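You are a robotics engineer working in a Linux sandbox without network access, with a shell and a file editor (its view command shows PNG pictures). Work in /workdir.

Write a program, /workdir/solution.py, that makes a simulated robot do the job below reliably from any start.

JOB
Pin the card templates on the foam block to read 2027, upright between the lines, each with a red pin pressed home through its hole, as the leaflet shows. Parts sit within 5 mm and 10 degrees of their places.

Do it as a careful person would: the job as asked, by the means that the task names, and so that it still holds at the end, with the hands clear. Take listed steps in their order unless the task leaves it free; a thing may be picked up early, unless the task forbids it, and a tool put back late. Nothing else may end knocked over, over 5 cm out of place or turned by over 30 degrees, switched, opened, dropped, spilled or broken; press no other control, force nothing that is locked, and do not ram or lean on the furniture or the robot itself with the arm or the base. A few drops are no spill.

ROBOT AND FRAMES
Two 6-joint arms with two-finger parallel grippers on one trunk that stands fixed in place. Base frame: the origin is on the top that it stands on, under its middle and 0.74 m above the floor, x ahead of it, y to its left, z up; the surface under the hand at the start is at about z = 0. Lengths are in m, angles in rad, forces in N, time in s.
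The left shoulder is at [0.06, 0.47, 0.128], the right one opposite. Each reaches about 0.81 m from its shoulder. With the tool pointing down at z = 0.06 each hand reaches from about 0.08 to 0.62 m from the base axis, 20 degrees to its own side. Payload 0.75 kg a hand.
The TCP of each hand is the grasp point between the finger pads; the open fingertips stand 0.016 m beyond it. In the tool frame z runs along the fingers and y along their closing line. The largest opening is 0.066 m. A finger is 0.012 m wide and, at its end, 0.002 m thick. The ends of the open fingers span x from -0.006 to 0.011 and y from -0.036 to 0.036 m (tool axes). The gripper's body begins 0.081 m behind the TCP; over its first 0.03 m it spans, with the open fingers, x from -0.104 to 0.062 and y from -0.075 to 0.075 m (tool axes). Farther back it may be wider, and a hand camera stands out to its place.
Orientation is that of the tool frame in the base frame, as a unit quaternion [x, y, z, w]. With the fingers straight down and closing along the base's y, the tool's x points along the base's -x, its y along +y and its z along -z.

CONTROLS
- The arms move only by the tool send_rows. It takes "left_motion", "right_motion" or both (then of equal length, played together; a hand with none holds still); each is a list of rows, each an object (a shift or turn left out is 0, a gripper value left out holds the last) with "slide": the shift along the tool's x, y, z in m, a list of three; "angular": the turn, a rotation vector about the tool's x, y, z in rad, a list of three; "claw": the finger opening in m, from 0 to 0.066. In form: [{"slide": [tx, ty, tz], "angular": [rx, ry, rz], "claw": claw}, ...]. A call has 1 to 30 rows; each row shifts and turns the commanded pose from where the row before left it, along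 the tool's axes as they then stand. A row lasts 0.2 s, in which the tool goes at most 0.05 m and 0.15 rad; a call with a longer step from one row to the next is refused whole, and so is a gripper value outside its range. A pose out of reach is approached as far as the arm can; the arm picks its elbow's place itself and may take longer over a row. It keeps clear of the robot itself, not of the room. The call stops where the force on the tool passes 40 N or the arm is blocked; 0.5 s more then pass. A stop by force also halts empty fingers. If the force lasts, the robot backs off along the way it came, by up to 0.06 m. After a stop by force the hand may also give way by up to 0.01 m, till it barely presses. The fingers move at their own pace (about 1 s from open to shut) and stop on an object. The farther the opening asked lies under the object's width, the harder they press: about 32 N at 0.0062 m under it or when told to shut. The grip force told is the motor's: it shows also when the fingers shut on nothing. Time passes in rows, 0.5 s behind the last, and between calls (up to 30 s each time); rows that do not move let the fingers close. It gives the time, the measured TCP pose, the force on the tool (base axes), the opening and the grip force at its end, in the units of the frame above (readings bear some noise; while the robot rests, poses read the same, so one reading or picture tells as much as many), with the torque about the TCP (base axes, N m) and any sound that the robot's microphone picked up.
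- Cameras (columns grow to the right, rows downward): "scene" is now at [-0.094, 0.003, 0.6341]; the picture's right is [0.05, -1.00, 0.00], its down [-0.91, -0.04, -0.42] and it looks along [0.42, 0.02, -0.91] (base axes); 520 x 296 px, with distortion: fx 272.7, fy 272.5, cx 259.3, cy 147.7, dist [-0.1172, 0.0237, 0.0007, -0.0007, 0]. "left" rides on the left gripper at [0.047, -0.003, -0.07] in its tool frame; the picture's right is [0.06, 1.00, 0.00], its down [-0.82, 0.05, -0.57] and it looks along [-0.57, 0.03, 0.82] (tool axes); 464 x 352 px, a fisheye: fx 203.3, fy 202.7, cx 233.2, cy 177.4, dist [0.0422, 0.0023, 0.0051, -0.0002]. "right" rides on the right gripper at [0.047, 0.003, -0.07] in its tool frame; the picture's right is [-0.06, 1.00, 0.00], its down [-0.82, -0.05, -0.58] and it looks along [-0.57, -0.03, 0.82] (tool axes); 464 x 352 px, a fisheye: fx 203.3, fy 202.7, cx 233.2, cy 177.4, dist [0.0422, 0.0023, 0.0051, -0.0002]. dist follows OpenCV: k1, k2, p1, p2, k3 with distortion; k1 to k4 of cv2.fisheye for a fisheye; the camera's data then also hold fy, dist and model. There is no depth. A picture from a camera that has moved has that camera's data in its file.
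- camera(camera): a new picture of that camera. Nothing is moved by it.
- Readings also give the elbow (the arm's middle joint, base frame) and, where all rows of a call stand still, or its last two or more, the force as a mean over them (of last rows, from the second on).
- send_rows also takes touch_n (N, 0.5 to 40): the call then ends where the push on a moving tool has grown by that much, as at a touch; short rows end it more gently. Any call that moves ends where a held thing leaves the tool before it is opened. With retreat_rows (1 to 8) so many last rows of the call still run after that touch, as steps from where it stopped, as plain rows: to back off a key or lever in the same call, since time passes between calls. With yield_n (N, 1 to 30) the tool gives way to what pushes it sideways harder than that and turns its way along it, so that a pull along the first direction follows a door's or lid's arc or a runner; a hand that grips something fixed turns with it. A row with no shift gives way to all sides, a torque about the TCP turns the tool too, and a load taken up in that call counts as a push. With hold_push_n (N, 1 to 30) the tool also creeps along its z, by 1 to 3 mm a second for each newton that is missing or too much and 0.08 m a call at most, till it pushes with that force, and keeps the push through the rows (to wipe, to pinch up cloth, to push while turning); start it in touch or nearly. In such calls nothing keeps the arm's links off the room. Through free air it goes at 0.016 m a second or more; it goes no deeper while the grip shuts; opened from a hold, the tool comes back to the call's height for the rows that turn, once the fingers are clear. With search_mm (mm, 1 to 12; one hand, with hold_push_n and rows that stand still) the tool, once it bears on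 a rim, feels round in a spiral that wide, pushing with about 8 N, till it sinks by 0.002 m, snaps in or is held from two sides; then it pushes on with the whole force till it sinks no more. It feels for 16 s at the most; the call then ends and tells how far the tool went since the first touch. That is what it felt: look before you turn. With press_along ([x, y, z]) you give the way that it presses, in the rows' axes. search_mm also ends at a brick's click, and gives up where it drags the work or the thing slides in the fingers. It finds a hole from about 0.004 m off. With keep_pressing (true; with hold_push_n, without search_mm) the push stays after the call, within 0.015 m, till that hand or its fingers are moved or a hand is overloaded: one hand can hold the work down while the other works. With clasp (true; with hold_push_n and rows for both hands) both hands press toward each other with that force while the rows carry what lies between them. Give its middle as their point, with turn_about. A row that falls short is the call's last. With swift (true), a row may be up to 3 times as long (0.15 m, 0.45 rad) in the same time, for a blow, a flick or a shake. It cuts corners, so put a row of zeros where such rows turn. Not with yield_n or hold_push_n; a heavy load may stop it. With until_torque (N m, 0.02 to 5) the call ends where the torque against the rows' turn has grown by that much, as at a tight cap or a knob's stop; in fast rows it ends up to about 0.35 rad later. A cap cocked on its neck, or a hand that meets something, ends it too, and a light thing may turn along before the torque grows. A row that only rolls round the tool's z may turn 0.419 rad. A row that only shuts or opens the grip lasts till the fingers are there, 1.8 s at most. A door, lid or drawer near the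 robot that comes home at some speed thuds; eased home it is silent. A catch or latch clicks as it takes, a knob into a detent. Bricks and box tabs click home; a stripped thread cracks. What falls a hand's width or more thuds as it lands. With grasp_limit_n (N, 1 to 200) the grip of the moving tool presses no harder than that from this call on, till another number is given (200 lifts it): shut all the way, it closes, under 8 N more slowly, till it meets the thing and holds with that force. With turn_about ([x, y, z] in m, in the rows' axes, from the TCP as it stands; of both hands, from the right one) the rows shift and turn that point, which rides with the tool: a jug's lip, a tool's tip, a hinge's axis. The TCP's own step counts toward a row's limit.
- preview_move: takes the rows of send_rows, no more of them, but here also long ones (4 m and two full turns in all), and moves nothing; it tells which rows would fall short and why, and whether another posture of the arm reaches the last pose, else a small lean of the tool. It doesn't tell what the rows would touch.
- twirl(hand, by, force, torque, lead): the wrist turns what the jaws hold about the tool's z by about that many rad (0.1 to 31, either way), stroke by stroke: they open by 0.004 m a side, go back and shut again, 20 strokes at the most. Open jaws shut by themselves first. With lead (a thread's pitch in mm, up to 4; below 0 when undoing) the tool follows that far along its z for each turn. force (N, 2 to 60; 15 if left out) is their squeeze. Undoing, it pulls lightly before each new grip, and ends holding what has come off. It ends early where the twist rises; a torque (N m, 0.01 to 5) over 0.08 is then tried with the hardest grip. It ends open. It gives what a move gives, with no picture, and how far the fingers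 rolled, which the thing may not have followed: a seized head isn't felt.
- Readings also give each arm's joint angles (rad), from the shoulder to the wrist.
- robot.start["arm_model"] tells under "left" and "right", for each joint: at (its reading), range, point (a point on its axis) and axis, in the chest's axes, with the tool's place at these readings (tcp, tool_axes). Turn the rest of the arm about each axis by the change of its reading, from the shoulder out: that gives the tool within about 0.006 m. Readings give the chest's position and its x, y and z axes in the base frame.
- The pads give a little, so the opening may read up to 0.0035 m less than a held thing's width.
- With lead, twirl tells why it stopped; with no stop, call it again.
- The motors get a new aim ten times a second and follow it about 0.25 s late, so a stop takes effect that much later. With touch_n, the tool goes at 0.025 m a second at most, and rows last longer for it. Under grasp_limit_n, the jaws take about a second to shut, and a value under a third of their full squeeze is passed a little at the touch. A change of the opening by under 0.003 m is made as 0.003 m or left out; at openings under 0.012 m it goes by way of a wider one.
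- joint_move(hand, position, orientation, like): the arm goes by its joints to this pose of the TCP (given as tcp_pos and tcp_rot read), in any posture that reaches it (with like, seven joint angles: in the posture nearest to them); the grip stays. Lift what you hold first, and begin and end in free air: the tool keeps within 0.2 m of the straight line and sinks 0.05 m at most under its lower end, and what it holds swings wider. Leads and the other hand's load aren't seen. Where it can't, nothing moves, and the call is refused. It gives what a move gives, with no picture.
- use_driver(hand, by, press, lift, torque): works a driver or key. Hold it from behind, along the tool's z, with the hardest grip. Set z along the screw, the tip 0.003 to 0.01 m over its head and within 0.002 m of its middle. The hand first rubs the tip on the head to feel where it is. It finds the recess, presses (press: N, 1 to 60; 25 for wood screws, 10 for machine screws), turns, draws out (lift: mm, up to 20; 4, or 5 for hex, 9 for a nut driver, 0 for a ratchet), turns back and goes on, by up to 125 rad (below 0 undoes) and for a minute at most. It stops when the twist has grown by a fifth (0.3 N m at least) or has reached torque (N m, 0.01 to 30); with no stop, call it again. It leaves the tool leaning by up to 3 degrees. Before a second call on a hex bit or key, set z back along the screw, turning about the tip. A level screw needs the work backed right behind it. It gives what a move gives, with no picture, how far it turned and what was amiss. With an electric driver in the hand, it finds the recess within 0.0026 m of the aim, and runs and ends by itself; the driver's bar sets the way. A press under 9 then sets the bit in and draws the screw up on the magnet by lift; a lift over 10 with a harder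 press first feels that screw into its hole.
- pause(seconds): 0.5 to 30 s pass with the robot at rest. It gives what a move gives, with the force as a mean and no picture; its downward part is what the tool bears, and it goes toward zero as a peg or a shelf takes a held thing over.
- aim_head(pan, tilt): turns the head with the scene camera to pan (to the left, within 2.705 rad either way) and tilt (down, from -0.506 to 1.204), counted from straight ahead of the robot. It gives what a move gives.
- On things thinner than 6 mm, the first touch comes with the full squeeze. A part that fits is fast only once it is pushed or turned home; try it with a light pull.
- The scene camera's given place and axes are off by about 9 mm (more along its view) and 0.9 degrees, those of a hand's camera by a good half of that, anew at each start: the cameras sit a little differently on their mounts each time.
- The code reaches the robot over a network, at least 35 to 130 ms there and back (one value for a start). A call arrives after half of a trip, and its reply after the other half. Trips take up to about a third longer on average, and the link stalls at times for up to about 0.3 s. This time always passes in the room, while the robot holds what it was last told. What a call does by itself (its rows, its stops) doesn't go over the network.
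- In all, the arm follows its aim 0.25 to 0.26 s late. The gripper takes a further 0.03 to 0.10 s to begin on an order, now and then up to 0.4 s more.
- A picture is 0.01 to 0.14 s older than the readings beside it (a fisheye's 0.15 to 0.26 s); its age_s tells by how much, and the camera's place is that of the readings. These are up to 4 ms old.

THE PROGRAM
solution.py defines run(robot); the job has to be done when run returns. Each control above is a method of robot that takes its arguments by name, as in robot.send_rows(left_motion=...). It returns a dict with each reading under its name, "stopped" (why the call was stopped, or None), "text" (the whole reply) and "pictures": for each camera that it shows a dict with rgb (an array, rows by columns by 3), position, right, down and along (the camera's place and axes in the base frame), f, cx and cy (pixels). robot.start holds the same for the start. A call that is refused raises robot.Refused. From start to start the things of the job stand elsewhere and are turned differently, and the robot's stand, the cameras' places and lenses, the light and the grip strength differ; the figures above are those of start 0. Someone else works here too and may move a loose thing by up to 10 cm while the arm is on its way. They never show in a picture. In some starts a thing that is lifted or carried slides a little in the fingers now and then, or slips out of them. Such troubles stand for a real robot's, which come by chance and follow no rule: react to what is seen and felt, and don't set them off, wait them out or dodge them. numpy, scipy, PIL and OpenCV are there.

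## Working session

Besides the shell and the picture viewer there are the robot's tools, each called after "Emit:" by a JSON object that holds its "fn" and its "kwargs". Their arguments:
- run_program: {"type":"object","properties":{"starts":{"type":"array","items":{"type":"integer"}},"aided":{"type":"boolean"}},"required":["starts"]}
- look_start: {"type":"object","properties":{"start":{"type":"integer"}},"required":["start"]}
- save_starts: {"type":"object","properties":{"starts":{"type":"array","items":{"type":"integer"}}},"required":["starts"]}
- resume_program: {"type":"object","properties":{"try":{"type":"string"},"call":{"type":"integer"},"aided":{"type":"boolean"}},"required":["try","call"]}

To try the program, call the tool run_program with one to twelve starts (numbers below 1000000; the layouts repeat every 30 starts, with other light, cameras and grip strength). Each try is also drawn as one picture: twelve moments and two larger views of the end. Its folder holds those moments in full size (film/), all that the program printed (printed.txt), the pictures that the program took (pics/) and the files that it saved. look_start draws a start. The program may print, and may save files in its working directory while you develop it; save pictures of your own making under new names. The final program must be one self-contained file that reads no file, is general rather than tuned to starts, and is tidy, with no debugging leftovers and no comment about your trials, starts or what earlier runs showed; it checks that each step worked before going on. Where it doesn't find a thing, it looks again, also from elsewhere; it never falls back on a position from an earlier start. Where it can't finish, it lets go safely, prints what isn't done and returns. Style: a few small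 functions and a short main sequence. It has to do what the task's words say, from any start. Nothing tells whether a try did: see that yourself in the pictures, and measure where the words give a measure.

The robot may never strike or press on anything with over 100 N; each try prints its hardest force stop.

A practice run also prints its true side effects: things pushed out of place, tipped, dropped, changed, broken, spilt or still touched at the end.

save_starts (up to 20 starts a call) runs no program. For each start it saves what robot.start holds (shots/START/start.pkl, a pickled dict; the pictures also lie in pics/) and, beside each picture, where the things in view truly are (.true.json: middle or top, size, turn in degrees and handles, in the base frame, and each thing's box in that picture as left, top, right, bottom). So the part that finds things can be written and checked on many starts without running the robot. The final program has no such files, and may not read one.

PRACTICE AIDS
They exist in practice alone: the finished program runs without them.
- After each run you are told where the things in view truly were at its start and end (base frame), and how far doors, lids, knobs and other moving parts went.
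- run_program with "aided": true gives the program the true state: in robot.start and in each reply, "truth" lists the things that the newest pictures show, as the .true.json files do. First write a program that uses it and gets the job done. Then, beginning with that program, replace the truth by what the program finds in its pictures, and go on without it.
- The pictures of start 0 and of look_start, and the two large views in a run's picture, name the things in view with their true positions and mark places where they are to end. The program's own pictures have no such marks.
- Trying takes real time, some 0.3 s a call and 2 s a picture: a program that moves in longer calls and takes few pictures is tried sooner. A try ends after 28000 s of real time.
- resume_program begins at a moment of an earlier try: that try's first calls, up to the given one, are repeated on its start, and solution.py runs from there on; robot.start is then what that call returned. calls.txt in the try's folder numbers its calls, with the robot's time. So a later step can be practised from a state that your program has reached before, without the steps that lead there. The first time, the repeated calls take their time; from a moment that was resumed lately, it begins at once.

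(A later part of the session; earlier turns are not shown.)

```bash
cd /workdir; cat src/p7_cards* src/p8_pins*; cat dev/hook.py
```

```text
# ---------------------------------------------------------------- handling

def pick(bench, arm, shape, pose, grip, width):
    """Close in on a thing, measuring it anew as the hand comes down, and grip it."""
    tilt = tilt_of(pose) / DEG
    doubt = spread(0.01 + 0.3 * tilt, 2, 2, 0.7 + 0.2 * tilt)
    bench.misses += 1
    bench.send_in(arm, pose @ grip, opening_for(width))
    for height in (45, 22):
        arm.move(shifted(pose @ grip, arm.slope() * height))
        pose = arm.look().expect(shape, pose, doubt, COARSE, shifts((8, 8), 8))
    for heights in ((12, 5), (0,)):
        arm.descend(FINGERTIP, tip_of(pose @ grip), heights)
        pose = arm.look().expect(shape, pose, doubt, least=0.4)
    arm.grip(shape, pose, width)


def opening_for(width):
    return min(width + 11, 66)


def grips_on(shape, pose, misses):
    """The grips on a lying thing, (tool pose, width), the best first; each miss puts another first.

    Off its rest only the fingers' very tips get beside a card, and they hold just a single stroke.
    """
    on_rest = abs(pose[2, 3] - REST_Z) < 3 and tilt_of(pose) < 5 * DEG
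    grips = rotated([grip for grip in shape.grips if on_rest or grip[2] < 20], misses)
    flips = rotated((0, 180), misses // len(grips))
    for flip, (point, heading, width), lean in product(flips, grips, (20, 27, 34, 10, 0)):
        yield yawed((*point, shape.GRIP_HEIGHT), (heading + flip) * DEG) @ tool_at((2, 0, 0), 0, lean), width


def lift(bench, shape, pose, goals):
    """Take up a lying thing by a grip that also suits one of the goals; return the arm and that goal."""
    ways = [(arm, [pose @ grip], opening_for(width), grip, width)
            for arm, (grip, width) in product(bench.free_arms(pose[:3, 3]), grips_on(shape, pose, bench.misses))]
    ways = [(arm, [goal @ grip], opening, grip, width, goal)
            for goal, (arm, _, opening, grip, width) in product(goals, bench.suited(ways))]
    arm, _, _, grip, width, goal = bench.choose(ways, f"the {shape.name}")
    pick(bench, arm, shape, pose, grip, width)
    arm.slide(UP * 20, 5)
    measure_load(arm, arm.look())
    bench.misses = 0
    return arm, goal


def measure_load(arm, view):
    """Learn how the thing now sits in the fingers."""
    arm.check_grip()
    pose = view.expect(arm.load, arm.pose @ arm.held, spread(2.5, 2.5, 2, 1), COARSE[1:], shifts((5, 5), 5), held=True)
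    arm.held = inverse(arm.pose) @ pose


# ---------------------------------------------------------------- the cards

YAWS = np.arange(-180, 180, 12) * DEG
TILTS = np.pad(lattice((25, 25), (25, 25)) * DEG, ((0, 0), (0, 4)))


def examine_card(bench, place):
    """The pose of the next digit's card from a close look at a place, or None if it is not there."""
    card, view = bench.card, bench.look_at(place)
    for _, guess in likely_poses(view, card, place, (25, 25), YAWS, 0.45)[:2] if view else []:
        pose = view.fit(card, guess, spread(15, 10, 10, 10), COARSE, TILTS, least=0.7, held=True)
        if pose is not None and tilt_of(pose) < 5 * DEG:
            start = np.r_[0, 0, 0, view.behind(pose[:3, 3], place[2]) - place]
            pose = view.fit(card, yawed(place, yaw_of(pose)), spread(0.01, 3, 4, 0.5), COARSE, [start])
        if pose is not None:
            return hole_end_first(view, pose) if card is NOUGHT else pose


def hole_end_first(view, pose):
    """The nought's outline fits either way round; its hole tells which is right."""
    def card_colour(pose):
        points = NOUGHT.hole + UP * NOUGHT.TOP + lattice((1, 1, 0), (1, 1, 1))
        return sample(NOUGHT.colour(view.rgb), view.pixels(placed(pose, points))).mean()
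    return min(pose, pose @ yawed(0, np.pi), key=card_colour)


def find_card(bench):
    """The pose of a loose card of the next digit: one on the block first, else the nearest."""
    taken, slot = placed(bench.foam, SLOTS[:bench.pinned]), bench.slot[:3, 3]
    for view in bench.views():
        ranked = []
        for likeness, guess in likely_poses(view, bench.card, placed(bench.foam, (40, 0, -25)), (165, 370), YAWS, 0.6):
            place = bench.resting(view, guess[:3, 3], 0)
            if all(distance(place, other) > 20 for other in taken):
                unlikely = likeness < 0.77 and place[2] < FOAM_Z - 1 and not bench.setbacks
                ranked.append((unlikely, distance(place, slot), place))
        for *_, place in sorted(ranked, key=lambda item: item[:2])[:4]:
            pose = examine_card(bench, place)
            if pose is not None:
                return pose
    raise Trouble(f"no loose {bench.card.name} is in sight")


def lies_well(bench, pose, tolerance):
    """Whether the card lies upright in its slot, with its hole over the block's."""
    turn = np.linalg.norm(twist_between(bench.slot, pose)[:3])
    return distance(placed(pose, bench.card.hole), bench.hole) < tolerance and turn < 5.5 * DEG


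def place_card(bench, arm, goal):
    """Lower the card with its hole over the block's, and let it go."""
    arm.travel(shifted(goal @ inverse(arm.held), arm.slope() * 30))
    measure_load(arm, bench.sight(arm))
    arm.move(shifted(goal @ inverse(arm.held), arm.slope() * 18), 8)
    for heights in ((9, 5), (2.5, 0.3)):
        measure_load(arm, bench.sight(arm))
        hole = placed(arm.held, bench.card.hole)
        target = bench.hole + UP * (placed(arm.pose, hole)[2] - arm.lowest())
        arm.descend(hole, target, heights)
    for _ in range(3):
        if distance(placed(arm.pose, hole), target) > 1.3:
            arm.descend(hole, target, (0.3,))
    arm.release()


def lay_card(bench):
    """Bring the next digit's card into its slot, and return its pose there.

    A hand at the end of its reach lets the card down slanting, or leaves it on the board for the other.
    """
    card, pose = bench.card, find_card(bench)
    goals = [raised(bench.slot, abs(tilt) / 2) @ frame(turn=(0, tilt * DEG, 0)) for tilt in (0, 4, -4, 8, -8, 12, -12)]
    for tries_left in range(4, -1, -1):
        if lies_well(bench, pose, 1.9 if tries_left > 1 else 2.5):
            return pose
        if not tries_left:
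            raise Trouble(f"the {card.name} does not come to lie over its hole")
        arm, goal = lift(bench, card, pose, goals + bench.spare_places)
        if goal[2, 3] < RAIL_Z:
            bench.set_down(arm, [goal, *bench.spare_places])
            pose = find_card(bench)
        else:
            place_card(bench, arm, goal)
            pose = bench.sight(arm).expect(card, bench.slot, spread(0.01, 5, 4, 0.1), COARSE, shifts((6, 6), 6))


# ---------------------------------------------------------------- the pins

HEADINGS = (-35, -20, -50, -65, -78, -5)
STANDING_GRIPS = [tool_at((1, 0, 15.3), 0, lean) for lean in (30, 35, 40)]
LYING_GRIPS = [tool_at((0, 0, 16), 0, lean) for lean in (55, 60, 65)]
PIN_WIDTH, STANDING_DEPTH, HOME_DEPTH = 11.5, 14.5, 13.0


def point_first(view, pose):
    """A lying pin's head looks much the same either way round; the needle tells which is right."""
    def streak(pose):
        image = view.rgb.mean(2)
        points = lattice((4, 0, 0), (1, 1, 1)) + (16, 0, LYING_PIN.AXIS[2, 3])
        cut = np.array([sample(image, view.pixels(placed(pose, points + (0, y, 0)))).mean()
                        for y in np.arange(-4, 4.1, 0.5)])
        left, middle, right = cut[:-8], cut[4:-4], cut[8:]
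        return np.nan_to_num(np.abs(2 * middle - left - right) - np.abs(left - right)).max()
    return max(pose, pose @ yawed(0, np.pi), key=streak)


def examine_pin(bench, place):
    """The shape and pose of a pin from a close look at a place, or None if there is none."""
    view = bench.look_at(place + UP * 8)
    spots = red_spots(view, place + UP * 8, (35, 35)) if view else []
    if not spots:
        return None
    place = min(spots, key=lambda spot: distance(spot, place)) - UP * 8
    in_holder = abs(place[2] - RAIL_Z) < 1
    if in_holder or distance(place, bench.hole) < 12:
        doubt = spread(0.01, 0.01, 4, 0.5 if in_holder else 6)
        pose = view.fit(PIN, frame(place - UP * STANDING_DEPTH), doubt, COARSE, shifts((4, 4), 4), least=0.6)
        if pose is not None:
            return PIN, pose
    turns = np.outer(np.arange(-90, 90, 15) * DEG, [0, 0, 1, 0, 0, 0])
    pose = view.fit(LYING_PIN, frame(place), spread(0.01, 90, 4, 1), COARSE[1:], turns, least=0.55)
    return None if pose is None else (LYING_PIN, point_first(view, pose))


def find_pin(bench):
    """The shape and pose of a loose pin: one on the block first, then those in the holder."""
    taken = placed(bench.foam, HOLES[:bench.pinned])
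    for view in bench.views():
        places = [bench.resting(view, spot, 8) for spot in red_spots(view, placed(bench.foam, (30, 0, -16)), (170, 400))]
        places = [place for place in places if all(distance(place, other) > 10 for other in taken)]
        for place in sorted(places, key=lambda place: (-place[2], place[1]))[:5]:
            found = examine_pin(bench, place)
            if found:
                return found
    raise Trouble("no loose pin is in sight")


def pin_ways(bench, poses, grips):
    """The ways for the right hand to take a pin at one of these poses and press it home."""
    return [(bench.right, [pose @ grip, yawed(bench.hole - UP * HOME_DEPTH, heading * DEG) @ grip],
             opening_for(PIN_WIDTH), pose, grip) for grip, heading, pose in product(grips, HEADINGS, poses)]


def take_standing_pin(bench, pose):
    poses = [yawed(pose[:3, 3], heading * DEG) for heading in rotated((-25, -50, 0, -75), bench.misses)]
    arm, *_, pose, grip = bench.choose(pin_ways(bench, poses, STANDING_GRIPS), "the pin")
    pick(bench, arm, PIN, pose, grip, PIN_WIDTH)


def take_lying_pin(bench, pose):
    """Grip a lying pin from behind; if it lies badly for that, only lay it down better.

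    On the white block its needle does not show, so from there it always goes to the board first.
    """
    axis, direct = LYING_PIN.AXIS, pose[2, 3] < FOAM_Z - 5 and not bench.misses
    for arm, *_, grip in bench.suited(pin_ways(bench, [pose @ axis], LYING_GRIPS) if direct else []):
        pick(bench, arm, LYING_PIN, pose, axis @ grip, PIN_WIDTH)
        arm.load, arm.held = PIN, arm.held @ axis
        return
    ways = pin_ways(bench, [place @ axis for place in bench.spare_places], LYING_GRIPS)
    goals = [way[3] @ inverse(axis) for way in islice(bench.suited(ways), 8)] + bench.spare_places
    arm, goal = lift(bench, LYING_PIN, pose, goals)
    bench.set_down(arm, [goal, *goals])


def take_pin(bench):
    """See to it that the right hand holds a pin."""
    for _ in range(4):
        if bench.right.load is None:
            shape, pose = find_pin(bench)
            (take_standing_pin if shape is PIN else take_lying_pin)(bench, pose)
    if bench.right.load is None:
        raise Trouble("no pin lies so that it can be pressed in")
    bench.misses = 0


def side_view(bench, laid):
    """A picture by the left hand; along the block, the card tells its place better than the block does."""
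    view = bench.sight(bench.left)
    bench.left.cov[6:8, 6:8] += 16 * np.eye(2)
    view.fit(bench.card, laid, KNOWN, COARSE[1:], shifts((6, 6), 6))
    return view


def measure_pin(arm, own, side):
    """Learn from two pictures how the pin sits in the fingers; tell whether its needle shows."""
    arm.check_grip()
    pose, doubt, shows = arm.pose @ arm.held, spread(1.5, 0.01, 1.5, 1.5), False
    for view, shape, reaches, widen in ((own, PIN, COARSE[1:], 5), (own, NEEDLE, FINE[1:], 1),
                                        (side, FLANGE, FINE[1:], 1), (side, NEEDLE, (2, 1.5, 1.5), 1)):
        seen = view.fit(shape, pose, doubt, reaches, least=0.35, held=True)
        if seen is not None:
            pose, doubt = seen, widen * view.doubt + spread(0.1, 0.01, 0.1, 0.1)
            shows |= shape is NEEDLE
    arm.held = inverse(arm.pose) @ pose
    return shows


def steer_pin(bench, laid):
    """Bring the needle's point into the card's hole while the left hand watches from the side."""
    arm, hole = bench.right, bench.hole
    bench.sight(arm)
    pin = arm.pose @ arm.held
    upright = frame(hole + arm.slope() * 22, np.cross(pin[:3, 2], UP)) @ frame(-pin[:3, 3])
    arm.move(upright @ arm.pose, 8)
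    bench.sight(arm)
    needle_shows = False
    for heights in ((13, 8), (4,), (1.5,)):
        mouth = (hole + placed(laid, bench.card.hole)) / 2 + UP * Card.TOP
        arm.descend(arm.held[:3, 3], mouth, heights)
        view = bench.sight(arm)
        laid = view.expect(bench.card, laid, spread(0.01, 1, 1, 0.01), FINE)
        if not lies_well(bench, laid, 3):
            raise Trouble(f"the {bench.card.name} has left its place")
        needle_shows |= measure_pin(arm, view, side_view(bench, laid))
    if not needle_shows:
        arm.load, arm.held = LYING_PIN, arm.held @ inverse(LYING_PIN.AXIS)
        raise Trouble("the needle does not point at the hole")
    arm.descend(arm.held[:3, 3], (hole + placed(laid, bench.card.hole)) / 2, (-0.5,))


def press_pin(bench):
    """Press the pin in, step by step harder; tell whether its needle has entered."""
    arm = bench.right
    miss = bench.hole - placed(arm.pose, arm.held[:3, 3])
    line, sag = shifted(arm.forward(arm.joints)[0], miss), arm.aim - arm.joints
    for force in (3, 6, 8, 10, 11, 12, 13, 14, 15, 16, 18):
        arm.press(force, line, sag)
        depth = (bench.hole - placed(arm.pose, arm.held[:3, 3]))[2]
        stuck = depth < 2 and (force > 11 or force > 7 and arm.read("ft_force")[2] > 9)
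        if stuck or depth > HOME_DEPTH + 1:
            break
    arm.press(0, line, sag)
    return not stuck


def watch(bench):
    """Post the left hand where it sees the hole from the side of the right hand."""
    side = yaw_of(bench.right.pose @ bench.right.held) / DEG + 105
    bench.left.travel(tool_at(placed(yawed(bench.hole, side * DEG), (150, 0, 45)), side, 30), 66)
    bench.sight(bench.left)


def insert_pin(bench, laid):
    """Carry the pin to the hole and press it in, aiming anew if it stands on the rim."""
    arm = bench.right
    arm.slide(UP * 25, 3)
    homes = [yawed(bench.hole - UP * HOME_DEPTH, heading * DEG) for heading in HEADINGS]
    _, (tool,), _ = bench.choose([(arm, [home @ inverse(arm.held)], 22) for home in homes], "the hole")
    bench.send_in(arm, shifted(tool, arm.slope() * 43))
    watch(bench)
    for _ in range(3):
        steer_pin(bench, laid)
        if press_pin(bench):
            return
        arm.slide(UP * 12, 3)
    raise Trouble("the needle does not find the hole")


def pin_card(bench, laid):
    """Press a pin home through the card, and see that it is home."""
    take_pin(bench)
    arm, again = bench.right, bench.needle_is_in(bench.right)
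    if again:
        watch(bench)
        press_pin(bench)
    else:
        insert_pin(bench, laid)
    arm.release()
    guess = frame(placed(laid, bench.card.hole) - UP * 12)
    pin = side_view(bench, laid).expect(PIN, guess, spread(1, 0.01, 1, 3), COARSE[1:])
    if FOAM_Z - pin[2, 3] < HOME_DEPTH - 1.2 or not (arm.snapped or again):
        raise Trouble("the pin is not home yet")


# ---------------------------------------------------------------- the job

PATIENCE = 8


def clear_away(bench):
    """Put down whatever is still held, and take both hands aside."""
    for arm, _ in product(bench.arms, range(3)):
        try:
            if arm.load:
                bench.set_down(arm, bench.spare_places)
            bench.park(arm)
        except (Trouble, bench.robot.Refused) as trouble:
            print(f"Trouble in taking the {arm.side} hand aside: {trouble}.")


def run(robot):
    bench = Bench(robot)
    while bench.pinned < len(DIGITS) and bench.setbacks < PATIENCE:
        try:
            bench.orient()
            while bench.pinned < len(DIGITS):
                pin_card(bench, lay_card(bench))
                bench.pinned, bench.setbacks = bench.pinned + 1, 0
        except (Trouble, robot.Refused) as trouble:
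            print(f"Setback at digit {bench.pinned + 1}: {trouble}.")
            bench.setbacks += 1
    clear_away(bench)
    if bench.pinned < len(DIGITS):
        print("Not done: the digits", ", ".join(card.name for card in DIGITS[bench.pinned:]), "are not pinned.")
    else:
        print("All four digits are pinned.")


# ---- dev hooks
import re, pickle, time, copy, os, builtins, traceback
np.set_printoptions(precision=1, suppress=True, linewidth=200)
LOG=[]
_F=open('log.txt','w')
def log(*a): builtins.print(*a,file=_F,flush=True)
def print(*a):
    log('!!',*a); builtins.print(*a)
    if 'Setback' in a[0]: log('   at',[f.name+':%d'%f.lineno for f in traceback.extract_tb(__import__('sys').exc_info()[2])][1:])
def show(p):
    if p is None: return 'None'
    e=Rotation.from_matrix(p[:3,:3]).as_euler('xyz',degrees=True)
    return '(%.1f %.1f %.1f | %.1f %.1f %.1f)'%(*p[:3,3],*e)
def sname(s): return s.name if isinstance(s,Card) else type(s).__name__
def overlay(view,shape,pose,col):
    if not hasattr(view,'im'): view.im=cv2.resize(view.lens['rgb'][...,::-1],None,fx=2,fy=2,interpolation=cv2.INTER_CUBIC)
    px=view.trace(shape,pose,view.camera,1.5)[3]
    for u in np.round((px+0.5)*2-0.5).astype(int):
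        if 0<=u[0]<view.im.shape[1] and 0<=u[1]<view.im.shape[0]: view.im[u[1],u[0]]=col
_vinit=View.__init__
def vinit(s,p,o):
    _vinit(s,p,o); s.n=len(LOG); st={k:copy.deepcopy(v) for k,v in o.__dict__.items() if k not in('robot','reply','load')}
    LOG.append(dict(pic=p,state=st,fits=[],truth=TRUTH[0],call=SPY[0].n,foam=BENCH[0].foam,pinned=BENCH[0].pinned,reply={k:v for k,v in getattr(o,'reply',{}).items() if k not in('pictures','truth','arm_model')}))
View.__init__=vinit
_fit=View.fit
def fit(s,shape,guess,doubt,*a,**k):
    s.match=0; before=s.camera; r=_fit(s,shape,guess,doubt,*a,**k)
    LOG[s.n]['fits'].append((sname(shape),guess,doubt,a,k,r,s.match))
    d=twist_between(before,s.camera)
    log('    v%d %s %s m=%.2f %s cam %s %s'%(s.n,getattr(s.owner,'side','h')[0],sname(shape),s.match,show(r) if r is not None else 'NONE '+show(guess),d[:3]/DEG,d[3:]))
    overlay(s,shape,guess if r is None else r,(255,0,255) if r is None else (0,255,0)); cv2.imwrite('v%03d.jpg'%s.n,s.im,[1,88])
    return r
View.fit=fit
TRUTH=[None]; SPY=[None]; BENCH=[None]
class Spy:
    def __init__(s,robot): s.r=robot; s.start=robot.start; s.Refused=robot.Refused; TRUTH[0]=robot.start.get('truth'); s.n=0; s.clock=0
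    def __getattr__(s,name):
        def call(**k):
            r=getattr(s.r,name)(**k); s.n+=1; s.clock=r.get('clock',s.clock)
            if name=='camera': TRUTH[0]=r.get('truth')
            t=' '.join(l for l in r['text'].split('\n') if not re.match(r"(clock|chest|head pan|(left|right)_|(left|right) joints allow)",l)).strip()
            if r.get('stopped') or (t and name=='send_rows' and t!='heard: snap'): log('  #%d'%s.n,t[:200])
            return r
        return call
def truth(*names):
    T=TRUTH[0] or []; b=[t for t in T if 'block' in t['name']]
    L=['%s %s %d %d'%(t['name'].split()[-1],np.round(np.array(t['centre'])*1000).astype(int),t['yaw'],t['tilt']) for t in T if any(n in t['name'] for n in names)]
    if L: log('     true','; '.join(L))
SENDS=[]
_send=Arm.send
def send(s,aims,*a,**k):
    try: return _send(s,aims,*a,**k)
    finally: SENDS.append(dict(side=s.side,n=s.robot.n,aim=aims[-1],joints=s.joints,F=s.read('ft_force'),pose=s.pose,opening=s.opening,load=s.load and s.load.name,text=s.reply['stopped']))
Arm.send=send
_binit=Bench.__init__
def binit(s,r): BENCH[0]=s; _binit(s,r)
Bench.__init__=binit
def wrap(owner,name,before=None,after=None):
    f=owner[name] if isinstance(owner,dict) else getattr(owner,name)
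    def g(*a,**k):
        if before: before(*a,**k)
        r=f(*a,**k)
        if after: after(r,*a,**k)
        return r
    owner.__setitem__(name,g) if isinstance(owner,dict) else setattr(owner,name,g)
G=globals()
def tool_txt(t):
    z=-t[:3,2]; return 'h%d l%d'%(np.arctan2(-t[0,1]*-1,t[1,1]*-1)/DEG,np.arccos(z[2])/DEG)
STATE={}
wrap(G,'lay_card',lambda b: log('SLOT',b.pinned,'call',SPY[0].n,'t %.0f'%SPY[0].clock))
wrap(G,'find_card',after=lambda r,b:(log('  found card',show(inverse(b.foam)@r)),truth('card','block') if b.setbacks else 0))
wrap(G,'find_pin',after=lambda r,b:(log('  found',sname(r[0]),show(inverse(b.foam)@r[1])),truth('pin','block') if b.setbacks or r[0] is not PIN else 0))
def _pick(b,arm,shape,pose,grip,width): STATE['grip']=grip; log('  pick',arm.side,sname(shape),'w',width,tool_txt(pose@grip),'call',SPY[0].n)
wrap(G,'pick',_pick)
wrap(Arm,'grip',lambda s,shape,pose,w: log('  miss',tip_of(s.pose)-tip_of(pose@STATE['grip']),'F',s.read('ft_force')),lambda r,s,*a: log('  grip %.1f'%s.opening,s.read('grasp_force')))
def _ml(r,arm,*a):
    d=inverse(STATE['held'])@arm.held
    if np.linalg.norm(d[:3,3])>1.5 or tilt_of(d)>2.5*DEG or abs(yaw_of(d))>2.5*DEG: log('  inhand shift',show(d),'%.1f'%arm.opening)
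def _mp(r,arm,*a):
    p=arm.pose@arm.held; log('  two-view',show(inverse(STATE['held'])@arm.held),'tip',p[:3,3]-BENCH[0].hole,'tilt %.1f'%(tilt_of(p)/DEG),[t['tilt'] for t in TRUTH[0] or [] if 'pin' in t['name'] and t['centre'][2]>.066])
wrap(G,'measure_load',lambda arm,*a: STATE.update(held=arm.held),_ml)
wrap(G,'measure_pin',lambda arm,*a: STATE.update(held=arm.held),_mp)
wrap(G,'place_card',lambda b,arm,goal: log('  place tilt %.0f'%(tilt_of(goal)/DEG),tool_txt(goal@inverse(arm.held)),'call',SPY[0].n))
def _lw(r,b,pose,tol):
    d=placed(pose,b.card.hole)-b.hole
    if tol<2.9 and np.linalg.norm(d)<40: log(' RESULT card',b.pinned,d[:2],'yaw %.1f'%(yaw_of(inverse(b.slot)@pose)/DEG),r)
wrap(G,'lies_well',after=_lw)
def _pr(r,s,force,*a):
    at=placed(s.pose,s.held[:3,3])-BENCH[0].hole; STATE['push'].append('%d:%s%.0f%s'%(force,at if force in(3,0) else '%.1f/'%at[2],s.read('ft_force')[2],'*'*('snap' in s.reply['text'])))
wrap(Arm,'press',after=_pr)
wrap(G,'press_pin',lambda b: STATE.update(push=[tool_txt(b.right.pose),str(placed(b.right.pose,b.right.held[:3,3])-b.hole)]),lambda r,b: log('  push',' '.join(STATE['push']),r))
wrap(Bench,'set_down',lambda b,arm,places: log('  set_down',arm.side,arm.load.name,show(inverse(b.foam)@places[0]),'call',SPY[0].n))
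wrap(G,'pin_card',after=lambda r,b,laid: log(' RESULT pin',b.pinned,LOG[-1]['fits'][-1][5][:3,3]-b.hole,'m %.2f'%LOG[-1]['fits'][-1][6]))
_run=run
def run(robot):
    t=time.process_time(); SPY[0]=Spy(robot)
    try: _run(SPY[0])
    finally:
        pickle.dump(LOG,open('log.pkl','wb')); pickle.dump(SENDS,open('sends.pkl','wb')); log('END cpu',round(time.process_time()-t),'views',len(LOG),'t %.0f'%SPY[0].clock)
```

```bash
cd /workdir; for s in 15 31 32; do echo "=== $s"; grep -v "^    v" runs/027_start$s/log.txt | awk '/SLOT 3/{p=1} p' | cut -c1-260; done
```

```text
=== 15
SLOT 3 call 266 t 371
  found card (114.4 256.2 -35.0 | 0.0 -0.0 -0.1)
  pick left 7 w 14 h89 l19 call 274
  miss [-0.2  0.2  0.8] F [-1.  -0.2  6.5]
  grip 13.4 8.5
  place tilt 0 h89 l18 call 288
 RESULT card 3 [ 0.1 -1.2] yaw 0.8 True
  found Pin (23.0 -186.9 -39.5 | 0.0 -0.0 0.3)
  pick right Pin w 11.5 h-25 l29 call 309
!! Setback at digit 4: something is in the right hand's way.
   at ['g:1322', 'pin_card:1213', 'take_pin:1122', 'take_standing_pin:1098', 'g:1322', 'pick:910', 'descend:656']
SLOT 3 call 326 t 464
  found card (-0.1 -95.5 -0.6 | -0.0 0.0 0.3)
     true two [180  93  54] -90 0; nought [180  30  54] -89 0; two [180 -33  54] -90 0; seven [180 -96  54] -90 0; block [180  -1  32] -90 0
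 RESULT card 3 [-0.1 -1. ] yaw 0.3 True
  found Pin (21.5 -185.4 -39.4 | 0.0 0.0 0.4)
     true pin [ 203 -185   29] -91 0; pin [174 -32  56] -108 0; pin [202  31  56] -110 0; pin [174  94  56] -110 0; block [180  -1  32] -90 0
  pick right Pin w 11.5 h-50 l29 call 338
  miss [-0.7  1.3  3.7] F [-0.6 -2.7 11.3]
  grip 11.0 32.9
  two-view (-1.1 3.0 -0.8 | -2.0 0.1 -0.0) tip [0.7 3.7 9.4] tilt 2.3 [2]
  two-view (-0.1 0.2 0.0 | 0.5 0.1 0.0) tip [-0.6  0.6  6.2] tilt 1.6 [2]
  two-view (0.6 -0.4 -0.3 | -1.0 -1.9 -0.1) tip [-0.1  0.1  2.8] tilt 3.3 [2]
  push h-35 l30 [ 0.3 -1.1 -1.1] 3:[ 0.1 -0.7 -2.2]3 6:-5.7/3 8:-9.2/6 10:-13.4/6* 11:-17.5/10 0:[ -0.   -0.8 -18.2]2 True
 RESULT pin 3 [ -0.   -0.8 -13.5] m 0.80
!! All four digits are pinned.
END cpu 43 views 126 t 546
=== 31
SLOT 3 call 263 t 369
  found card (24.7 -130.8 -47.9 | 56.4 27.0 25.3)
!! Setback at digit 4: no hand can get to the 7.
   at ['g:1322', 'lay_card:1029', 'lift:937', 'choose:807']
SLOT 3 call 279 t 403
  found card (113.5 256.6 -35.0 | -0.0 0.0 0.3)
     true two [131  94  54] -90 0; nought [130  30  54] -88 0; two [130 -33  54] -89 0; seven [245 258  19] -90 0; block [131  -1  32] -90 0
  pick left 7 w 14 h89 l19 call 285
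  miss [ 0.7 -1.4  1.8] F [-0.7  1.  11.4]
  grip 13.5 7.9
  set_down left 7 (100.0 -0.0 -42.0 | -0.0 0.0 0.0) call 299
  found card (98.5 -4.2 -42.0 | -0.0 0.0 -0.2)
     true two [131  94  54] -90 0; nought [130  30  54] -88 0; two [130 -33  54] -89 0; seven [229  -4  12] -89 0; block [131  -1  32] -90 0
  pick right 7 w 14 h-27 l20 call 315
  miss [0.5 0.5 2.9] F [3.4 0.9 8.9]
  grip 13.5 8.2
  place tilt 0 h-26 l19 call 330
  #331 stopped in row 3 (right hand): the held thing left the tool; the commanded pose is now the measured one
!! Setback at digit 4: stopped in row 3 (right hand): the held thing left the tool; the commanded pose is now the measured one.
   at ['g:1322', 'lay_card:1034', 'g:1322', 'place_card:1003', 'travel:639', 'slide:628', 'drive:621', 'send:1312', 'send:612']
SLOT 3 call 342 t 513
  found card (106.6 5.7 -42.0 | 0.0 0.0 -9.6)
     true two [131  94  54] -90 0; nought [130  30  54] -88 0; two [130 -33  54] -89 0; seven [236   6  12] -99 0; block [131  -1  32] -90 0
  pick right 7 w 14 h-36 l20 call 348
  miss [0.4 0.4 2.8] F [-0.4 -2.9  5.9]
  grip 13.5 8.8
  place tilt 0 h-26 l19 call 363
 RESULT card 3 [ 0.9 -0.4] yaw 0.4 True
  found Pin (25.5 -186.9 -39.4 | -0.0 0.0 0.3)
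     true pin [ 153 -186   29] -90 0; pin [125 -32  56] -101 0; pin [153  31  56] -101 0; pin [125  94  56] -112 0; block [131  -1  32] -90 0
  pick right Pin w 11.5 h-25 l29 call 384
  miss [-0.3 -0.7  0.1] F [ 0.1 -0.4  2.9]
  grip 10.9 32.8
  two-view (-0.8 -0.3 -1.0 | 0.6 -1.7 0.0) tip [-1.4  1.6  9.3] tilt 2.0 [1]
  two-view (-0.5 -0.1 -0.3 | 0.1 -0.4 0.0) tip [0.  0.3 5.4] tilt 2.5 [1]
  two-view (-0.2 -0.1 -0.0 | -0.2 0.2 0.0) tip [0.2 0.4 3.9] tilt 2.5 [1]
  push h-34 l29 [ 0.3 -0.4 -0.4] 3:[ 0.8 -0.4 -1.8]3 6:-5.2/4 8:-8.8/6 10:-12.8/6* 11:-15.9/10 0:[  0.8  -0.4 -15.7]8 True
 RESULT pin 3 [  0.4  -0.2 -12.7] m 0.78
!! All four digits are pinned.
END cpu 49 views 139 t 635
=== 32
SLOT 3 call 264 t 392
  found card (114.6 255.5 -35.0 | 0.0 0.0 -0.0)
  pick left 7 w 14 h90 l33 call 273
  miss [0.1 0.  0.1] F [ 0.6 -0.6  3.3]
  grip 13.4 9.0
  place tilt 4 h88 l35 call 287
  inhand shift (0.5 -0.2 -0.7 | 0.9 0.9 -3.9) 13.4
 RESULT card 3 [-0.4 -0.2] yaw 3.1 True
  found Pin (25.1 -187.1 -39.5 | 0.0 -0.0 -0.3)
  pick right Pin w 11.5 h-25 l29 call 308
  miss [ 0.7 -0.5  0.5] F [0.7 0.4 2.6]
  grip 11.2 21.4
  two-view (-3.9 0.2 -0.7 | 0.5 4.7 0.0) tip [-1.6  2.8  9.4] tilt 4.9 [1]
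  two-view (0.9 -0.1 0.3 | -0.2 -1.0 -0.0) tip [0.2 0.3 6.3] tilt 3.8 [1]
  two-view (0.6 0.1 0.1 | 0.2 -0.7 0.0) tip [ 0.9 -1.9  3.9] tilt 3.0 [1]
  push h-35 l29 [ 1.5 -0.9  1.7] 3:[ 0.5 -0.   1.4]13 6:1.1/15 8:0.7/15 0:[-0.9  0.4  0.8]7 False
  two-view (2.4 0.3 0.8 | 1.0 -5.6 -0.0) tip [ 3.7 -2.6 10.2] tilt 5.6 [10]
  two-view (0.2 0.2 0.0 | 0.3 -0.9 -0.0) tip [ 0.9 -0.4  7.8] tilt 6.7 [10]
  two-view (1.2 -0.1 0.0 | -0.2 -3.0 0.1) tip [ 0.4 -1.4  3.1] tilt 9.7 [10]
  push h-35 l26 [-0.4 -0.4 -0. ] 3:[-0.3  0.2 -0.6]6 6:-2.7/5 8:-6.2/4 10:-6.9/13 11:-7.0/14 12:-7.1/16 13:-7.5/18 14:-7.8/18 15:-7.8/18 16:-7.9/20 18:-9.5/21 0:[-2.   2.3 -9.2]5 True
!! Setback at digit 4: the pin is not seen where it should be.
   at ['g:1322', 'pin_card:1222', 'expect:452']
SLOT 3 call 384 t 574
  found card (0.0 -94.4 -0.5 | -0.0 0.0 3.8)
     true two [230  -6  54] -90 0; nought [230 -67  54] -91 0; two [ 230 -131   54] -90 0; seven [ 230 -194   54] -86 0; block [ 230 -100   32] -90 0
 RESULT card 3 [0.4 0.1] yaw 3.8 True
  found Pin (4.5 -102.9 -5.9 | -0.0 0.0 -0.7)
     true pin [ 232 -201   63] -112 10; pin [ 224 -131   56] -101 0; pin [252 -68  56] -102 0; pin [224  -5  56] -119 0; block [ 230 -100   32] -90 0
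  pick right Pin w 11.5 h-25 l29 call 416
  miss [ 1.8 -0.2  1. ] F [1.1 0.8 2.1]
  grip 11.2 22.6
  push h-24 l29 [ 3.8 -3.4 -6.7] 3:[ 3.1 -2.8 -7.3]9 6:-8.0/10 8:-8.6/13 10:-13.0/6* 11:-16.7/10 0:[  0.4  -1.2 -17.1]4 True
 RESULT pin 3 [ -0.6   0.4 -12.9] m 0.79
!! All four digits are pinned.
END cpu 51 views 144 t 671
```

```bash
cd /workdir; grep -h "Fingers" runs/027_*/log.txt | cut -c1-120; grep -i "lean" runs/027_*/log.txt | cut -c1-200; grep "RESULT card.*False" runs/027_*/log.txt; grep -h END runs/027_*/log.txt
```

```text
    v3 r Fingers m=0.75 (238.8 -97.1 148.4 | 179.9 10.0 -22.2) cam [0. 0. 0.] [0. 0. 0.]
    v7 l Fingers m=1.00 (228.4 102.7 143.5 | 179.6 10.3 20.1) cam [0. 0. 0.] [0. 0. 0.]
    v3 r Fingers m=1.00 (192.6 -50.3 153.7 | -179.1 9.9 -20.5) cam [0. 0. 0.] [0. 0. 0.]
    v7 l Fingers m=1.00 (192.2 169.5 151.5 | 179.8 10.3 20.9) cam [0. 0. 0.] [0. 0. 0.]
    v3 r Fingers m=1.00 (272.8 -53.0 140.9 | -179.5 10.2 -21.2) cam [0. 0. 0.] [0. 0. 0.]
    v7 l Fingers m=1.00 (270.0 155.9 142.3 | 179.9 10.3 19.8) cam [0. 0. 0.] [0. 0. 0.]
    v3 r Fingers m=1.00 (174.3 -91.3 140.6 | -179.5 10.0 -20.8) cam [0. 0. 0.] [0. 0. 0.]
    v7 l Fingers m=0.99 (182.0 123.4 147.2 | 179.7 10.3 20.5) cam [0. 0. 0.] [0. 0. 0.]
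    v3 r Fingers m=1.00 (292.0 -190.6 153.7 | -179.1 10.2 -20.0) cam [0. 0. 0.] [0. 0. 0.]
    v7 l Fingers m=1.00 (289.6 18.4 145.8 | -180.0 10.2 21.0) cam [0. 0. 0.] [0. 0. 0.]
    v3 r Fingers m=1.00 (177.3 -116.8 144.9 | -179.7 10.0 -20.4) cam [0. 0. 0.] [0. 0. 0.]
    v7 l Fingers m=1.00 (188.1 99.5 147.7 | 179.4 10.0 20.5) cam [0. 0. 0.] [0. 0. 0.]
    v3 r Fingers m=1.00 (182.7 -103.8 144.8 | -179.5 10.4 -21.1) cam [0. 0. 0.] [0. 0. 0.]
    v7 l Fingers m=1.00 (189.2 112.0 144.8 | 179.8 9.8 20.4) cam [0. 0. 0.] [0. 0. 0.]
    v3 r Fingers m=1.00 (175.0 -105.0 144.4 | -179.3 10.6 -20.9) cam [0. 0. 0.] [0. 0. 0.]
    v7 l Fingers m=1.00 (166.7 102.5 143.8 | 179.6 10.2 20.9) cam [0. 0. 0.] [0. 0. 0.]
    v3 r Fingers m=1.00 (238.1 -57.1 142.7 | -179.5 10.2 -20.9) cam [0. 0. 0.] [0. 0. 0.]
    v7 l Fingers m=0.99 (240.7 148.5 142.5 | 179.6 9.7 20.6) cam [0. 0. 0.] [0. 0. 0.]
    v3 r Fingers m=0.97 (185.8 -100.1 140.2 | -179.6 10.2 -21.1) cam [0. 0. 0.] [0. 0. 0.]
    v7 l Fingers m=1.00 (199.4 114.5 156.8 | 179.6 10.4 19.9) cam [0. 0. 0.] [0. 0. 0.]
    v3 r Fingers m=1.00 (176.0 -135.9 135.2 | -179.1 10.0 -20.7) cam [0. 0. 0.] [0. 0. 0.]
    v7 l Fingers m=1.00 (181.4 71.0 139.4 | -179.9 10.1 20.7) cam [0. 0. 0.] [0. 0. 0.]
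    v3 r Fingers m=0.99 (182.0 -54.5 135.8 | -179.5 10.2 -21.3) cam [0. 0. 0.] [0. 0. 0.]
    v7 l Fingers m=1.00 (178.6 161.8 139.2 | 179.7 10.2 19.5) cam [0. 0. 0.] [0. 0. 0.]
runs/027_start29/log.txt: RESULT card 2 [-0.8  1.9] yaw -4.3 False
runs/027_start33/log.txt: RESULT card 3 [-0.2  2.1] yaw 2.0 False
END cpu 43 views 126 t 546
END cpu 39 views 117 t 480
END cpu 42 views 127 t 540
END cpu 49 views 139 t 635
END cpu 51 views 144 t 671
END cpu 42 views 126 t 541
END cpu 40 views 117 t 517
END cpu 40 views 117 t 516
END cpu 39 views 117 t 486
END cpu 40 views 117 t 513
END cpu 44 views 124 t 579
END cpu 40 views 117 t 484
```

```bash
cd /workdir; awk '/SLOT 3/{p=1} p' runs/027_start31/log.txt | head -30 | cut -c1-200; awk '/SLOT 3/{p=1} p' runs/027_start32/log.txt | sed -n 25,110p | cut -c1-200
```

```text
SLOT 3 call 263 t 369
    v90 h Foam m=0.95 (131.8 17.1 53.0 | -0.0 -0.0 -0.4) cam [-0.1  0.5  0. ] [3.  3.1 3.3]
    v91 r Foam m=0.99 (131.8 17.1 53.0 | -0.0 -0.0 -0.4) cam [ 0.   0.3 -0.2] [-1.3 -0.8 -0.4]
    v91 r Foam m=0.99 (131.8 17.1 53.0 | -0.0 -0.0 -0.4) cam [ 0.1  0.  -0. ] [ 0.  -0.2 -0.2]
    v91 r 7 m=0.81 (155.6 -113.9 5.1 | 56.4 27.0 25.0) cam [0. 0. 0.] [0. 0. 0.]
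  found card (24.7 -130.8 -47.9 | 56.4 27.0 25.3)
!! Setback at digit 4: no hand can get to the 7.
   at ['g:1322', 'lay_card:1029', 'lift:937', 'choose:807']
    v92 h Foam m=0.93 (129.0 12.9 53.0 | 0.0 -0.0 -0.3) cam [-0.3  0.6  0.1] [1.6 0.9 3.8]
    v93 r Foam m=0.99 (129.0 12.9 53.0 | 0.0 -0.0 -0.3) cam [ 0.8 -1.2  0.1] [-3.  14.8 -2.1]
    v94 l Foam m=1.00 (129.0 12.9 53.0 | 0.0 -0.0 -0.3) cam [ 2.1  3.9 -0.3] [ 7.5 17.2 -5.3]
SLOT 3 call 279 t 403
    v95 h Foam m=0.98 (129.0 12.9 53.0 | 0.0 -0.0 -0.3) cam [-0.3  0.5  0.1] [1.  1.1 3.6]
    v96 l 7 m=1.00 (240.8 266.3 14.4 | -0.3 1.6 -0.0) cam [0. 0. 0.] [0. 0. 0.]
    v96 l 7 m=1.00 (243.7 269.0 18.0 | 0.0 0.0 -0.0) cam [ 0.1 -1.4  0. ] [-0.1  2.5  4.9]
  found card (113.5 256.6 -35.0 | -0.0 0.0 0.3)
     true two [131  94  54] -90 0; nought [130  30  54] -88 0; two [130 -33  54] -89 0; seven [245 258  19] -90 0; block [131  -1  32] -90 0
  pick left 7 w 14 h89 l19 call 285
    v97 l 7 m=1.00 (244.2 269.7 18.0 | -0.0 0.0 -1.0) cam [ 0.3 -0.7 -0.7] [-1.3 -1.9  0.7]
    v98 l 7 m=0.99 (243.5 269.9 17.9 | -0.0 -0.0 -0.4) cam [-0.   0.5  0.1] [ 0.5 -0.1 -0.6]
    v99 l 7 m=0.95 (243.3 270.1 17.8 | -0.0 -0.0 -0.1) cam [ 0.1  0.1 -0.1] [-0.  -0.1  0.1]
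    v100 l 7 m=0.93 (243.3 270.2 17.8 | -0.0 -0.0 -0.2) cam [ 0. -0. -0.] [-0. -0.  0.]
  miss [ 0.7 -1.4  1.8] F [-0.7  1.  11.4]
  grip 13.5 7.9
    v101 l 7 m=0.95 (241.8 273.3 34.9 | -1.9 -0.0 -0.2) cam [0. 0. 0.] [0. 0. 0.]
  set_down left 7 (100.0 -0.0 -42.0 | -0.0 0.0 0.0) call 299
    v102 h Foam m=0.93 (129.0 12.9 53.0 | 0.0 -0.0 -0.3) cam [-0.3  0.6  0. ] [1.6 1.4 4. ]
    v103 l 7 m=1.00 (230.6 6.9 10.4 | -0.2 0.4 -0.2) cam [0. 0. 0.] [0. 0. 0.]
    v103 l 7 m=1.00 (227.4 8.2 11.0 | 0.0 0.0 -0.5) cam [ 0.2 -0.3 -0.4] [-3.8  0.5  0.9]
  found card (98.5 -4.2 -42.0 | -0.0 0.0 -0.2)
    v100 l Foam m=0.83 (239.8 -88.2 53.0 | -0.0 0.0 0.3) cam [ 0.  -0.1 -0.1] [ 0.3 -0.3 -0.2]
    v100 l Foam m=0.83 (239.8 -88.2 53.0 | -0.0 0.0 0.3) cam [ 0.  -0.1 -0. ] [-0.  -0.2  0.1]
    v100 l 7 m=0.98 (239.5 -183.0 53.0 | 0.0 0.0 3.4) cam [-0.  -0.1  0. ] [-0.1  0.2  0. ]
 RESULT card 3 [-0.4 -0.2] yaw 3.1 True
    v101 h Foam m=0.96 (239.8 -88.2 53.0 | -0.0 0.0 0.3) cam [ 0.1  0.1 -0.1] [0.7 1.9 8. ]
    v102 r Pin m=0.84 (265.7 -275.2 13.5 | 0.0 0.0 -0.0) cam [-0.6  0.3  0. ] [-0.2 -0.7 -2.7]
  found Pin (25.1 -187.1 -39.5 | 0.0 -0.0 -0.3)
  pick right Pin w 11.5 h-25 l29 call 308
    v103 r Pin m=0.89 (266.0 -275.1 13.4 | -0.0 0.0 -25.0) cam [ 0.  -0.3  0.1] [0.1 0.  1.4]
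    v104 r Pin m=0.97 (266.0 -274.8 13.3 | -0.0 0.0 -25.0) cam [ 0.  -0.1 -0. ] [ 0.2 -0.2  0.6]
    v105 r Pin m=0.95 (266.0 -274.4 13.1 | -0.0 0.0 -25.0) cam [ 0.1 -0.4  0.1] [0.6 0.2 1. ]
    v106 r Pin m=0.95 (266.1 -274.1 13.1 | -0.0 0.0 -25.0) cam [ 0.  -0.3  0.2] [0.2 0.2 0.4]
  miss [ 0.7 -0.5  0.5] F [0.7 0.4 2.6]
  grip 11.2 21.4
    v107 l Foam m=0.97 (239.8 -88.2 53.0 | -0.0 0.0 0.3) cam [0.1 0.1 0. ] [ 1.3 -0.3 -1.4]
    v107 l Foam m=0.98 (239.8 -88.2 53.0 | -0.0 0.0 0.3) cam [ 0.   0.2 -0. ] [ 0.2 -1.  -0.3]
    v108 r Foam m=0.96 (239.8 -88.2 53.0 | -0.0 0.0 0.3) cam [ 0.5  0.4 -0.4] [-0.8  0.6  0.8]
    v108 r Foam m=0.97 (239.8 -88.2 53.0 | -0.0 0.0 0.3) cam [ 0.1  0.2 -0. ] [ 0.3 -0.1 -0.5]
    v109 r Foam m=0.97 (239.8 -88.2 53.0 | -0.0 0.0 0.3) cam [-0.1  0.2  0.1] [-0.4 -0.7 -0.8]
    v109 r Foam m=0.97 (239.8 -88.2 53.0 | -0.0 0.0 0.3) cam [ 0.1  0.1 -0. ] [ 0.1 -0.1 -0.2]
    v110 r Foam m=0.95 (239.8 -88.2 53.0 | -0.0 0.0 0.3) cam [ 0.1  0.  -0. ] [ 0.1  0.2 -0. ]
    v110 r Foam m=0.95 (239.8 -88.2 53.0 | -0.0 0.0 0.3) cam [ 0.   0.1 -0. ] [ 0.1 -0.1 -0.1]
    v110 r 7 m=0.88 (239.7 -183.3 53.0 | 0.0 0.0 3.0) cam [-0.  -0.2  0. ] [-0.2 -0.   0.5]
    v111 l Foam m=0.94 (239.8 -88.2 53.0 | -0.0 0.0 0.3) cam [-0.1 -0.  -0. ] [ 0.1 -1.   0.3]
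    v111 l Foam m=0.96 (239.8 -88.2 53.0 | -0.0 0.0 0.3) cam [ 0.   0.1 -0. ] [ 0.1 -0.7 -0.2]
    v111 l 7 m=0.98 (239.7 -183.3 53.0 | 0.0 0.0 3.0) cam [-0.  -0.3  0. ] [-0.2  0.8  0.7]
    v110 r Pin m=0.49 (241.5 -187.5 63.7 | 0.2 1.2 -35.8) cam [0. 0. 0.] [0. 0. 0.]
    v110 r Needle m=1.00 (241.3 -187.3 63.6 | 0.4 1.4 -35.8) cam [0. 0. 0.] [0. 0. 0.]
    v111 l Pin m=0.68 (239.7 -185.9 62.4 | 0.3 1.2 -35.8) cam [0. 0. 0.] [0. 0. 0.]
    v111 l Needle m=0.42 (238.6 -184.9 62.4 | 0.6 4.8 -35.8) cam [0. 0. 0.] [0. 0. 0.]
  two-view (-3.9 0.2 -0.7 | 0.5 4.7 0.0) tip [-1.6  2.8  9.4] tilt 4.9 [1]
    v112 r Foam m=0.95 (239.8 -88.2 53.0 | -0.0 0.0 0.3) cam [-0.   0.   0.2] [-0.1  0.2 -0.2]
    v112 r Foam m=0.95 (239.8 -88.2 53.0 | -0.0 0.0 0.3) cam [-0.  0.  0.] [ 0. -0.  0.]
    v112 r 7 m=0.88 (239.7 -183.3 53.0 | 0.0 0.0 3.0) cam [-0.  -0.2  0. ] [-0.1 -0.   0.4]
    v113 l Foam m=0.92 (239.8 -88.2 53.0 | -0.0 0.0 0.3) cam [-0.  0. -0.] [-0.  -0.4 -0.1]
    v113 l Foam m=0.93 (239.8 -88.2 53.0 | -0.0 0.0 0.3) cam [-0.   0.1  0. ] [ 0.1 -0.4 -0.2]
    v113 l 7 m=0.98 (239.7 -183.3 53.0 | 0.0 0.0 3.0) cam [-0.  -0.2 -0. ] [-0.1  0.4  0.5]
    v112 r Pin m=0.51 (241.5 -188.4 60.3 | 0.7 4.4 -35.7) cam [0. 0. 0.] [0. 0. 0.]
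    v112 r Needle m=0.85 (241.2 -188.1 60.2 | 0.6 4.7 -35.7) cam [0. 0. 0.] [0. 0. 0.]
    v113 l Pin m=0.69 (240.4 -187.4 59.3 | 0.5 3.7 -35.8) cam [0. 0. 0.] [0. 0. 0.]
    v113 l Needle m=0.14 NONE (240.4 -187.4 59.3 | 0.5 3.7 -35.8) cam [0. 0. 0.] [0. 0. 0.]
  two-view (0.9 -0.1 0.3 | -0.2 -1.0 -0.0) tip [0.2 0.3 6.3] tilt 3.8 [1]
    v114 r Foam m=0.94 (239.8 -88.2 53.0 | -0.0 0.0 0.3) cam [-0.   0.1 -0.1] [ 0.1 -0.  -0.3]
    v114 r Foam m=0.94 (239.8 -88.2 53.0 | -0.0 0.0 0.3) cam [ 0.  0. -0.] [ 0.  -0.  -0.1]
    v114 r 7 m=0.88 (239.8 -183.3 53.0 | 0.0 0.0 3.1) cam [-0.  -0.2  0. ] [-0.1 -0.1  0.4]
    v115 l Foam m=0.92 (239.8 -88.2 53.0 | -0.0 0.0 0.3) cam [-0.   0.1 -0. ] [-0.  -0.2 -0.2]
    v115 l Foam m=0.91 (239.8 -88.2 53.0 | -0.0 0.0 0.3) cam [-0.   0.1  0. ] [ 0.1 -0.2 -0.2]
    v115 l 7 m=0.98 (239.8 -183.3 53.0 | 0.0 0.0 3.1) cam [-0.  -0.1 -0. ] [-0.2 -0.   0.4]
    v114 r Pin m=0.54 (242.0 -190.5 57.8 | 0.5 3.4 -35.8) cam [0. 0. 0.] [0. 0. 0.]
    v114 r Needle m=0.90 (241.7 -190.1 57.6 | 0.9 3.6 -35.7) cam [0. 0. 0.] [0. 0. 0.]
    v115 l Pin m=0.69 (241.1 -189.6 56.9 | 0.6 3.0 -35.7) cam [0. 0. 0.] [0. 0. 0.]
    v115 l Needle m=0.24 NONE (241.1 -189.6 56.9 | 0.6 3.0 -35.7) cam [0. 0. 0.] [0. 0. 0.]
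  two-view (0.6 0.1 0.1 | 0.2 -0.7 0.0) tip [ 0.9 -1.9  3.9] tilt 3.0 [1]
  push h-35 l29 [ 1.5 -0.9  1.7] 3:[ 0.5 -0.   1.4]13 6:1.1/15 8:0.7/15 0:[-0.9  0.4  0.8]7 False
    v116 r Foam m=0.94 (239.8 -88.2 53.0 | -0.0 0.0 0.3) cam [0.  0.1 0. ] [-0.1  0.1 -0.2]
    v116 r Foam m=0.95 (239.8 -88.2 53.0 | -0.0 0.0 0.3) cam [ 0.  0. -0.] [ 0.  -0.1 -0.1]
    v117 r Foam m=0.96 (239.8 -88.2 53.0 | -0.0 0.0 0.3) cam [-0.   0.1  0. ] [ 0.1  0.  -0.2]
    v117 r Foam m=0.96 (239.8 -88.2 53.0 | -0.0 0.0 0.3) cam [ 0.   0.1 -0. ] [ 0.1 -0.  -0.1]
    v118 r Foam m=0.96 (239.8 -88.2 53.0 | -0.0 0.0 0.3) cam [-0.   0.1 -0. ] [ 0.2 -0.1 -0.3]
    v118 r Foam m=0.95 (239.8 -88.2 53.0 | -0.0 0.0 0.3) cam [-0.   0.1  0. ] [ 0.1  0.  -0.1]
    v118 r 7 m=0.89 (239.6 -183.4 53.0 | 0.0 0.0 3.1) cam [ 0.  -0.2 -0. ] [-0.2 -0.1  0.6]
    v119 l Foam m=0.94 (239.8 -88.2 53.0 | -0.0 0.0 0.3) cam [-0.1  0.  -0. ] [-0.2 -0.6 -0.2]
    v119 l Foam m=0.95 (239.8 -88.2 53.0 | -0.0 0.0 0.3) cam [-0.   0.1  0. ] [ 0.  -0.2 -0.2]
    v119 l 7 m=0.99 (239.6 -183.4 53.0 | 0.0 0.0 3.1) cam [-0.  -0.1 -0. ] [-0.   0.1  0.3]
    v118 r Pin m=0.46 (243.0 -190.0 63.9 | 0.1 -0.7 -35.9) cam [0. 0. 0.] [0. 0. 0.]
    v118 r Needle m=0.86 (243.5 -190.0 64.0 | 1.0 -1.0 -35.9) cam [0. 0. 0.] [0. 0. 0.]
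    v119 l Pin m=0.67 (243.9 -190.3 63.2 | 0.5 -5.6 -35.9) cam [0. 0. 0.] [0. 0. 0.]
    v119 l Needle m=0.29 NONE (243.9 -190.3 63.2 | 0.5 -5.6 -35.9) cam [0. 0. 0.] [0. 0. 0.]
  two-view (2.4 0.3 0.8 | 1.0 -5.6 -0.0) tip [ 3.7 -2.6 10.2] tilt 5.6 [10]
    v120 r Foam m=0.94 (239.8 -88.2 53.0 | -0.0 0.0 0.3) cam [ 0.   0.1 -0. ] [-0.1  0.1 -0.1]
    v120 r Foam m=0.94 (239.8 -88.2 53.0 | -0.0 0.0 0.3) cam [-0.   0.1 -0. ] [ 0.1  0.  -0.1]
    v120 r 7 m=0.90 (239.6 -183.4 53.0 | 0.0 0.0 3.2) cam [ 0.  -0.2 -0. ] [-0.2 -0.1  0.4]
    v121 l Foam m=0.93 (239.8 -88.2 53.0 | -0.0 0.0 0.3) cam [ 0.   0.1 -0. ] [-0.1 -0.2 -0.3]
    v121 l Foam m=0.95 (239.8 -88.2 53.0 | -0.0 0.0 0.3) cam [-0.   0.1  0. ] [ 0.1 -0.2 -0.1]
    v121 l 7 m=0.98 (239.6 -183.4 53.0 | 0.0 0.0 3.2) cam [-0.  -0.1 -0. ] [-0.  -0.   0.3]
    v120 r Pin m=0.48 (241.9 -189.3 61.9 | 0.5 -5.6 -35.7) cam [0. 0. 0.] [0. 0. 0.]
    v120 r Needle m=0.96 (242.1 -189.0 61.9 | 1.4 -5.7 -35.8) cam [0. 0. 0.] [0. 0. 0.]
    v121 l Pin m=0.76 (241.1 -188.1 60.8 | 1.0 -6.6 -35.7) cam [0. 0. 0.] [0. 0. 0.]
    v121 l Needle m=0.29 NONE (241.1 -188.1 60.8 | 1.0 -6.6 -35.7) cam [0. 0. 0.] [0. 0. 0.]
  two-view (0.2 0.2 0.0 | 0.3 -0.9 -0.0) tip [ 0.9 -0.4  7.8] tilt 6.7 [10]
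    v122 r Foam m=0.94 (239.8 -88.2 53.0 | -0.0 0.0 0.3) cam [-0.   0.   0.2] [-0.1  0.3  0. ]
    v122 r Foam m=0.94 (239.8 -88.2 53.0 | -0.0 0.0 0.3) cam [-0.   0.1  0. ] [ 0.1  0.1 -0.1]
    v122 r 7 m=0.89 (239.6 -183.4 53.0 | 0.0 0.0 3.1) cam [ 0.  -0.2 -0. ] [-0.1 -0.1  0.3]
    v123 l Foam m=0.90 (239.8 -88.2 53.0 | -0.0 0.0 0.3) cam [ 0.   0.1 -0. ] [-0.1 -0.1 -0.3]
    v123 l Foam m=0.91 (239.8 -88.2 53.0 | -0.0 0.0 0.3) cam [-0.   0.1  0. ] [ 0.1 -0.1 -0.2]
    v123 l 7 m=0.98 (239.6 -183.4 53.0 | 0.0 0.0 3.1) cam [-0.  -0.1 -0. ] [-0.1 -0.1  0.3]
```

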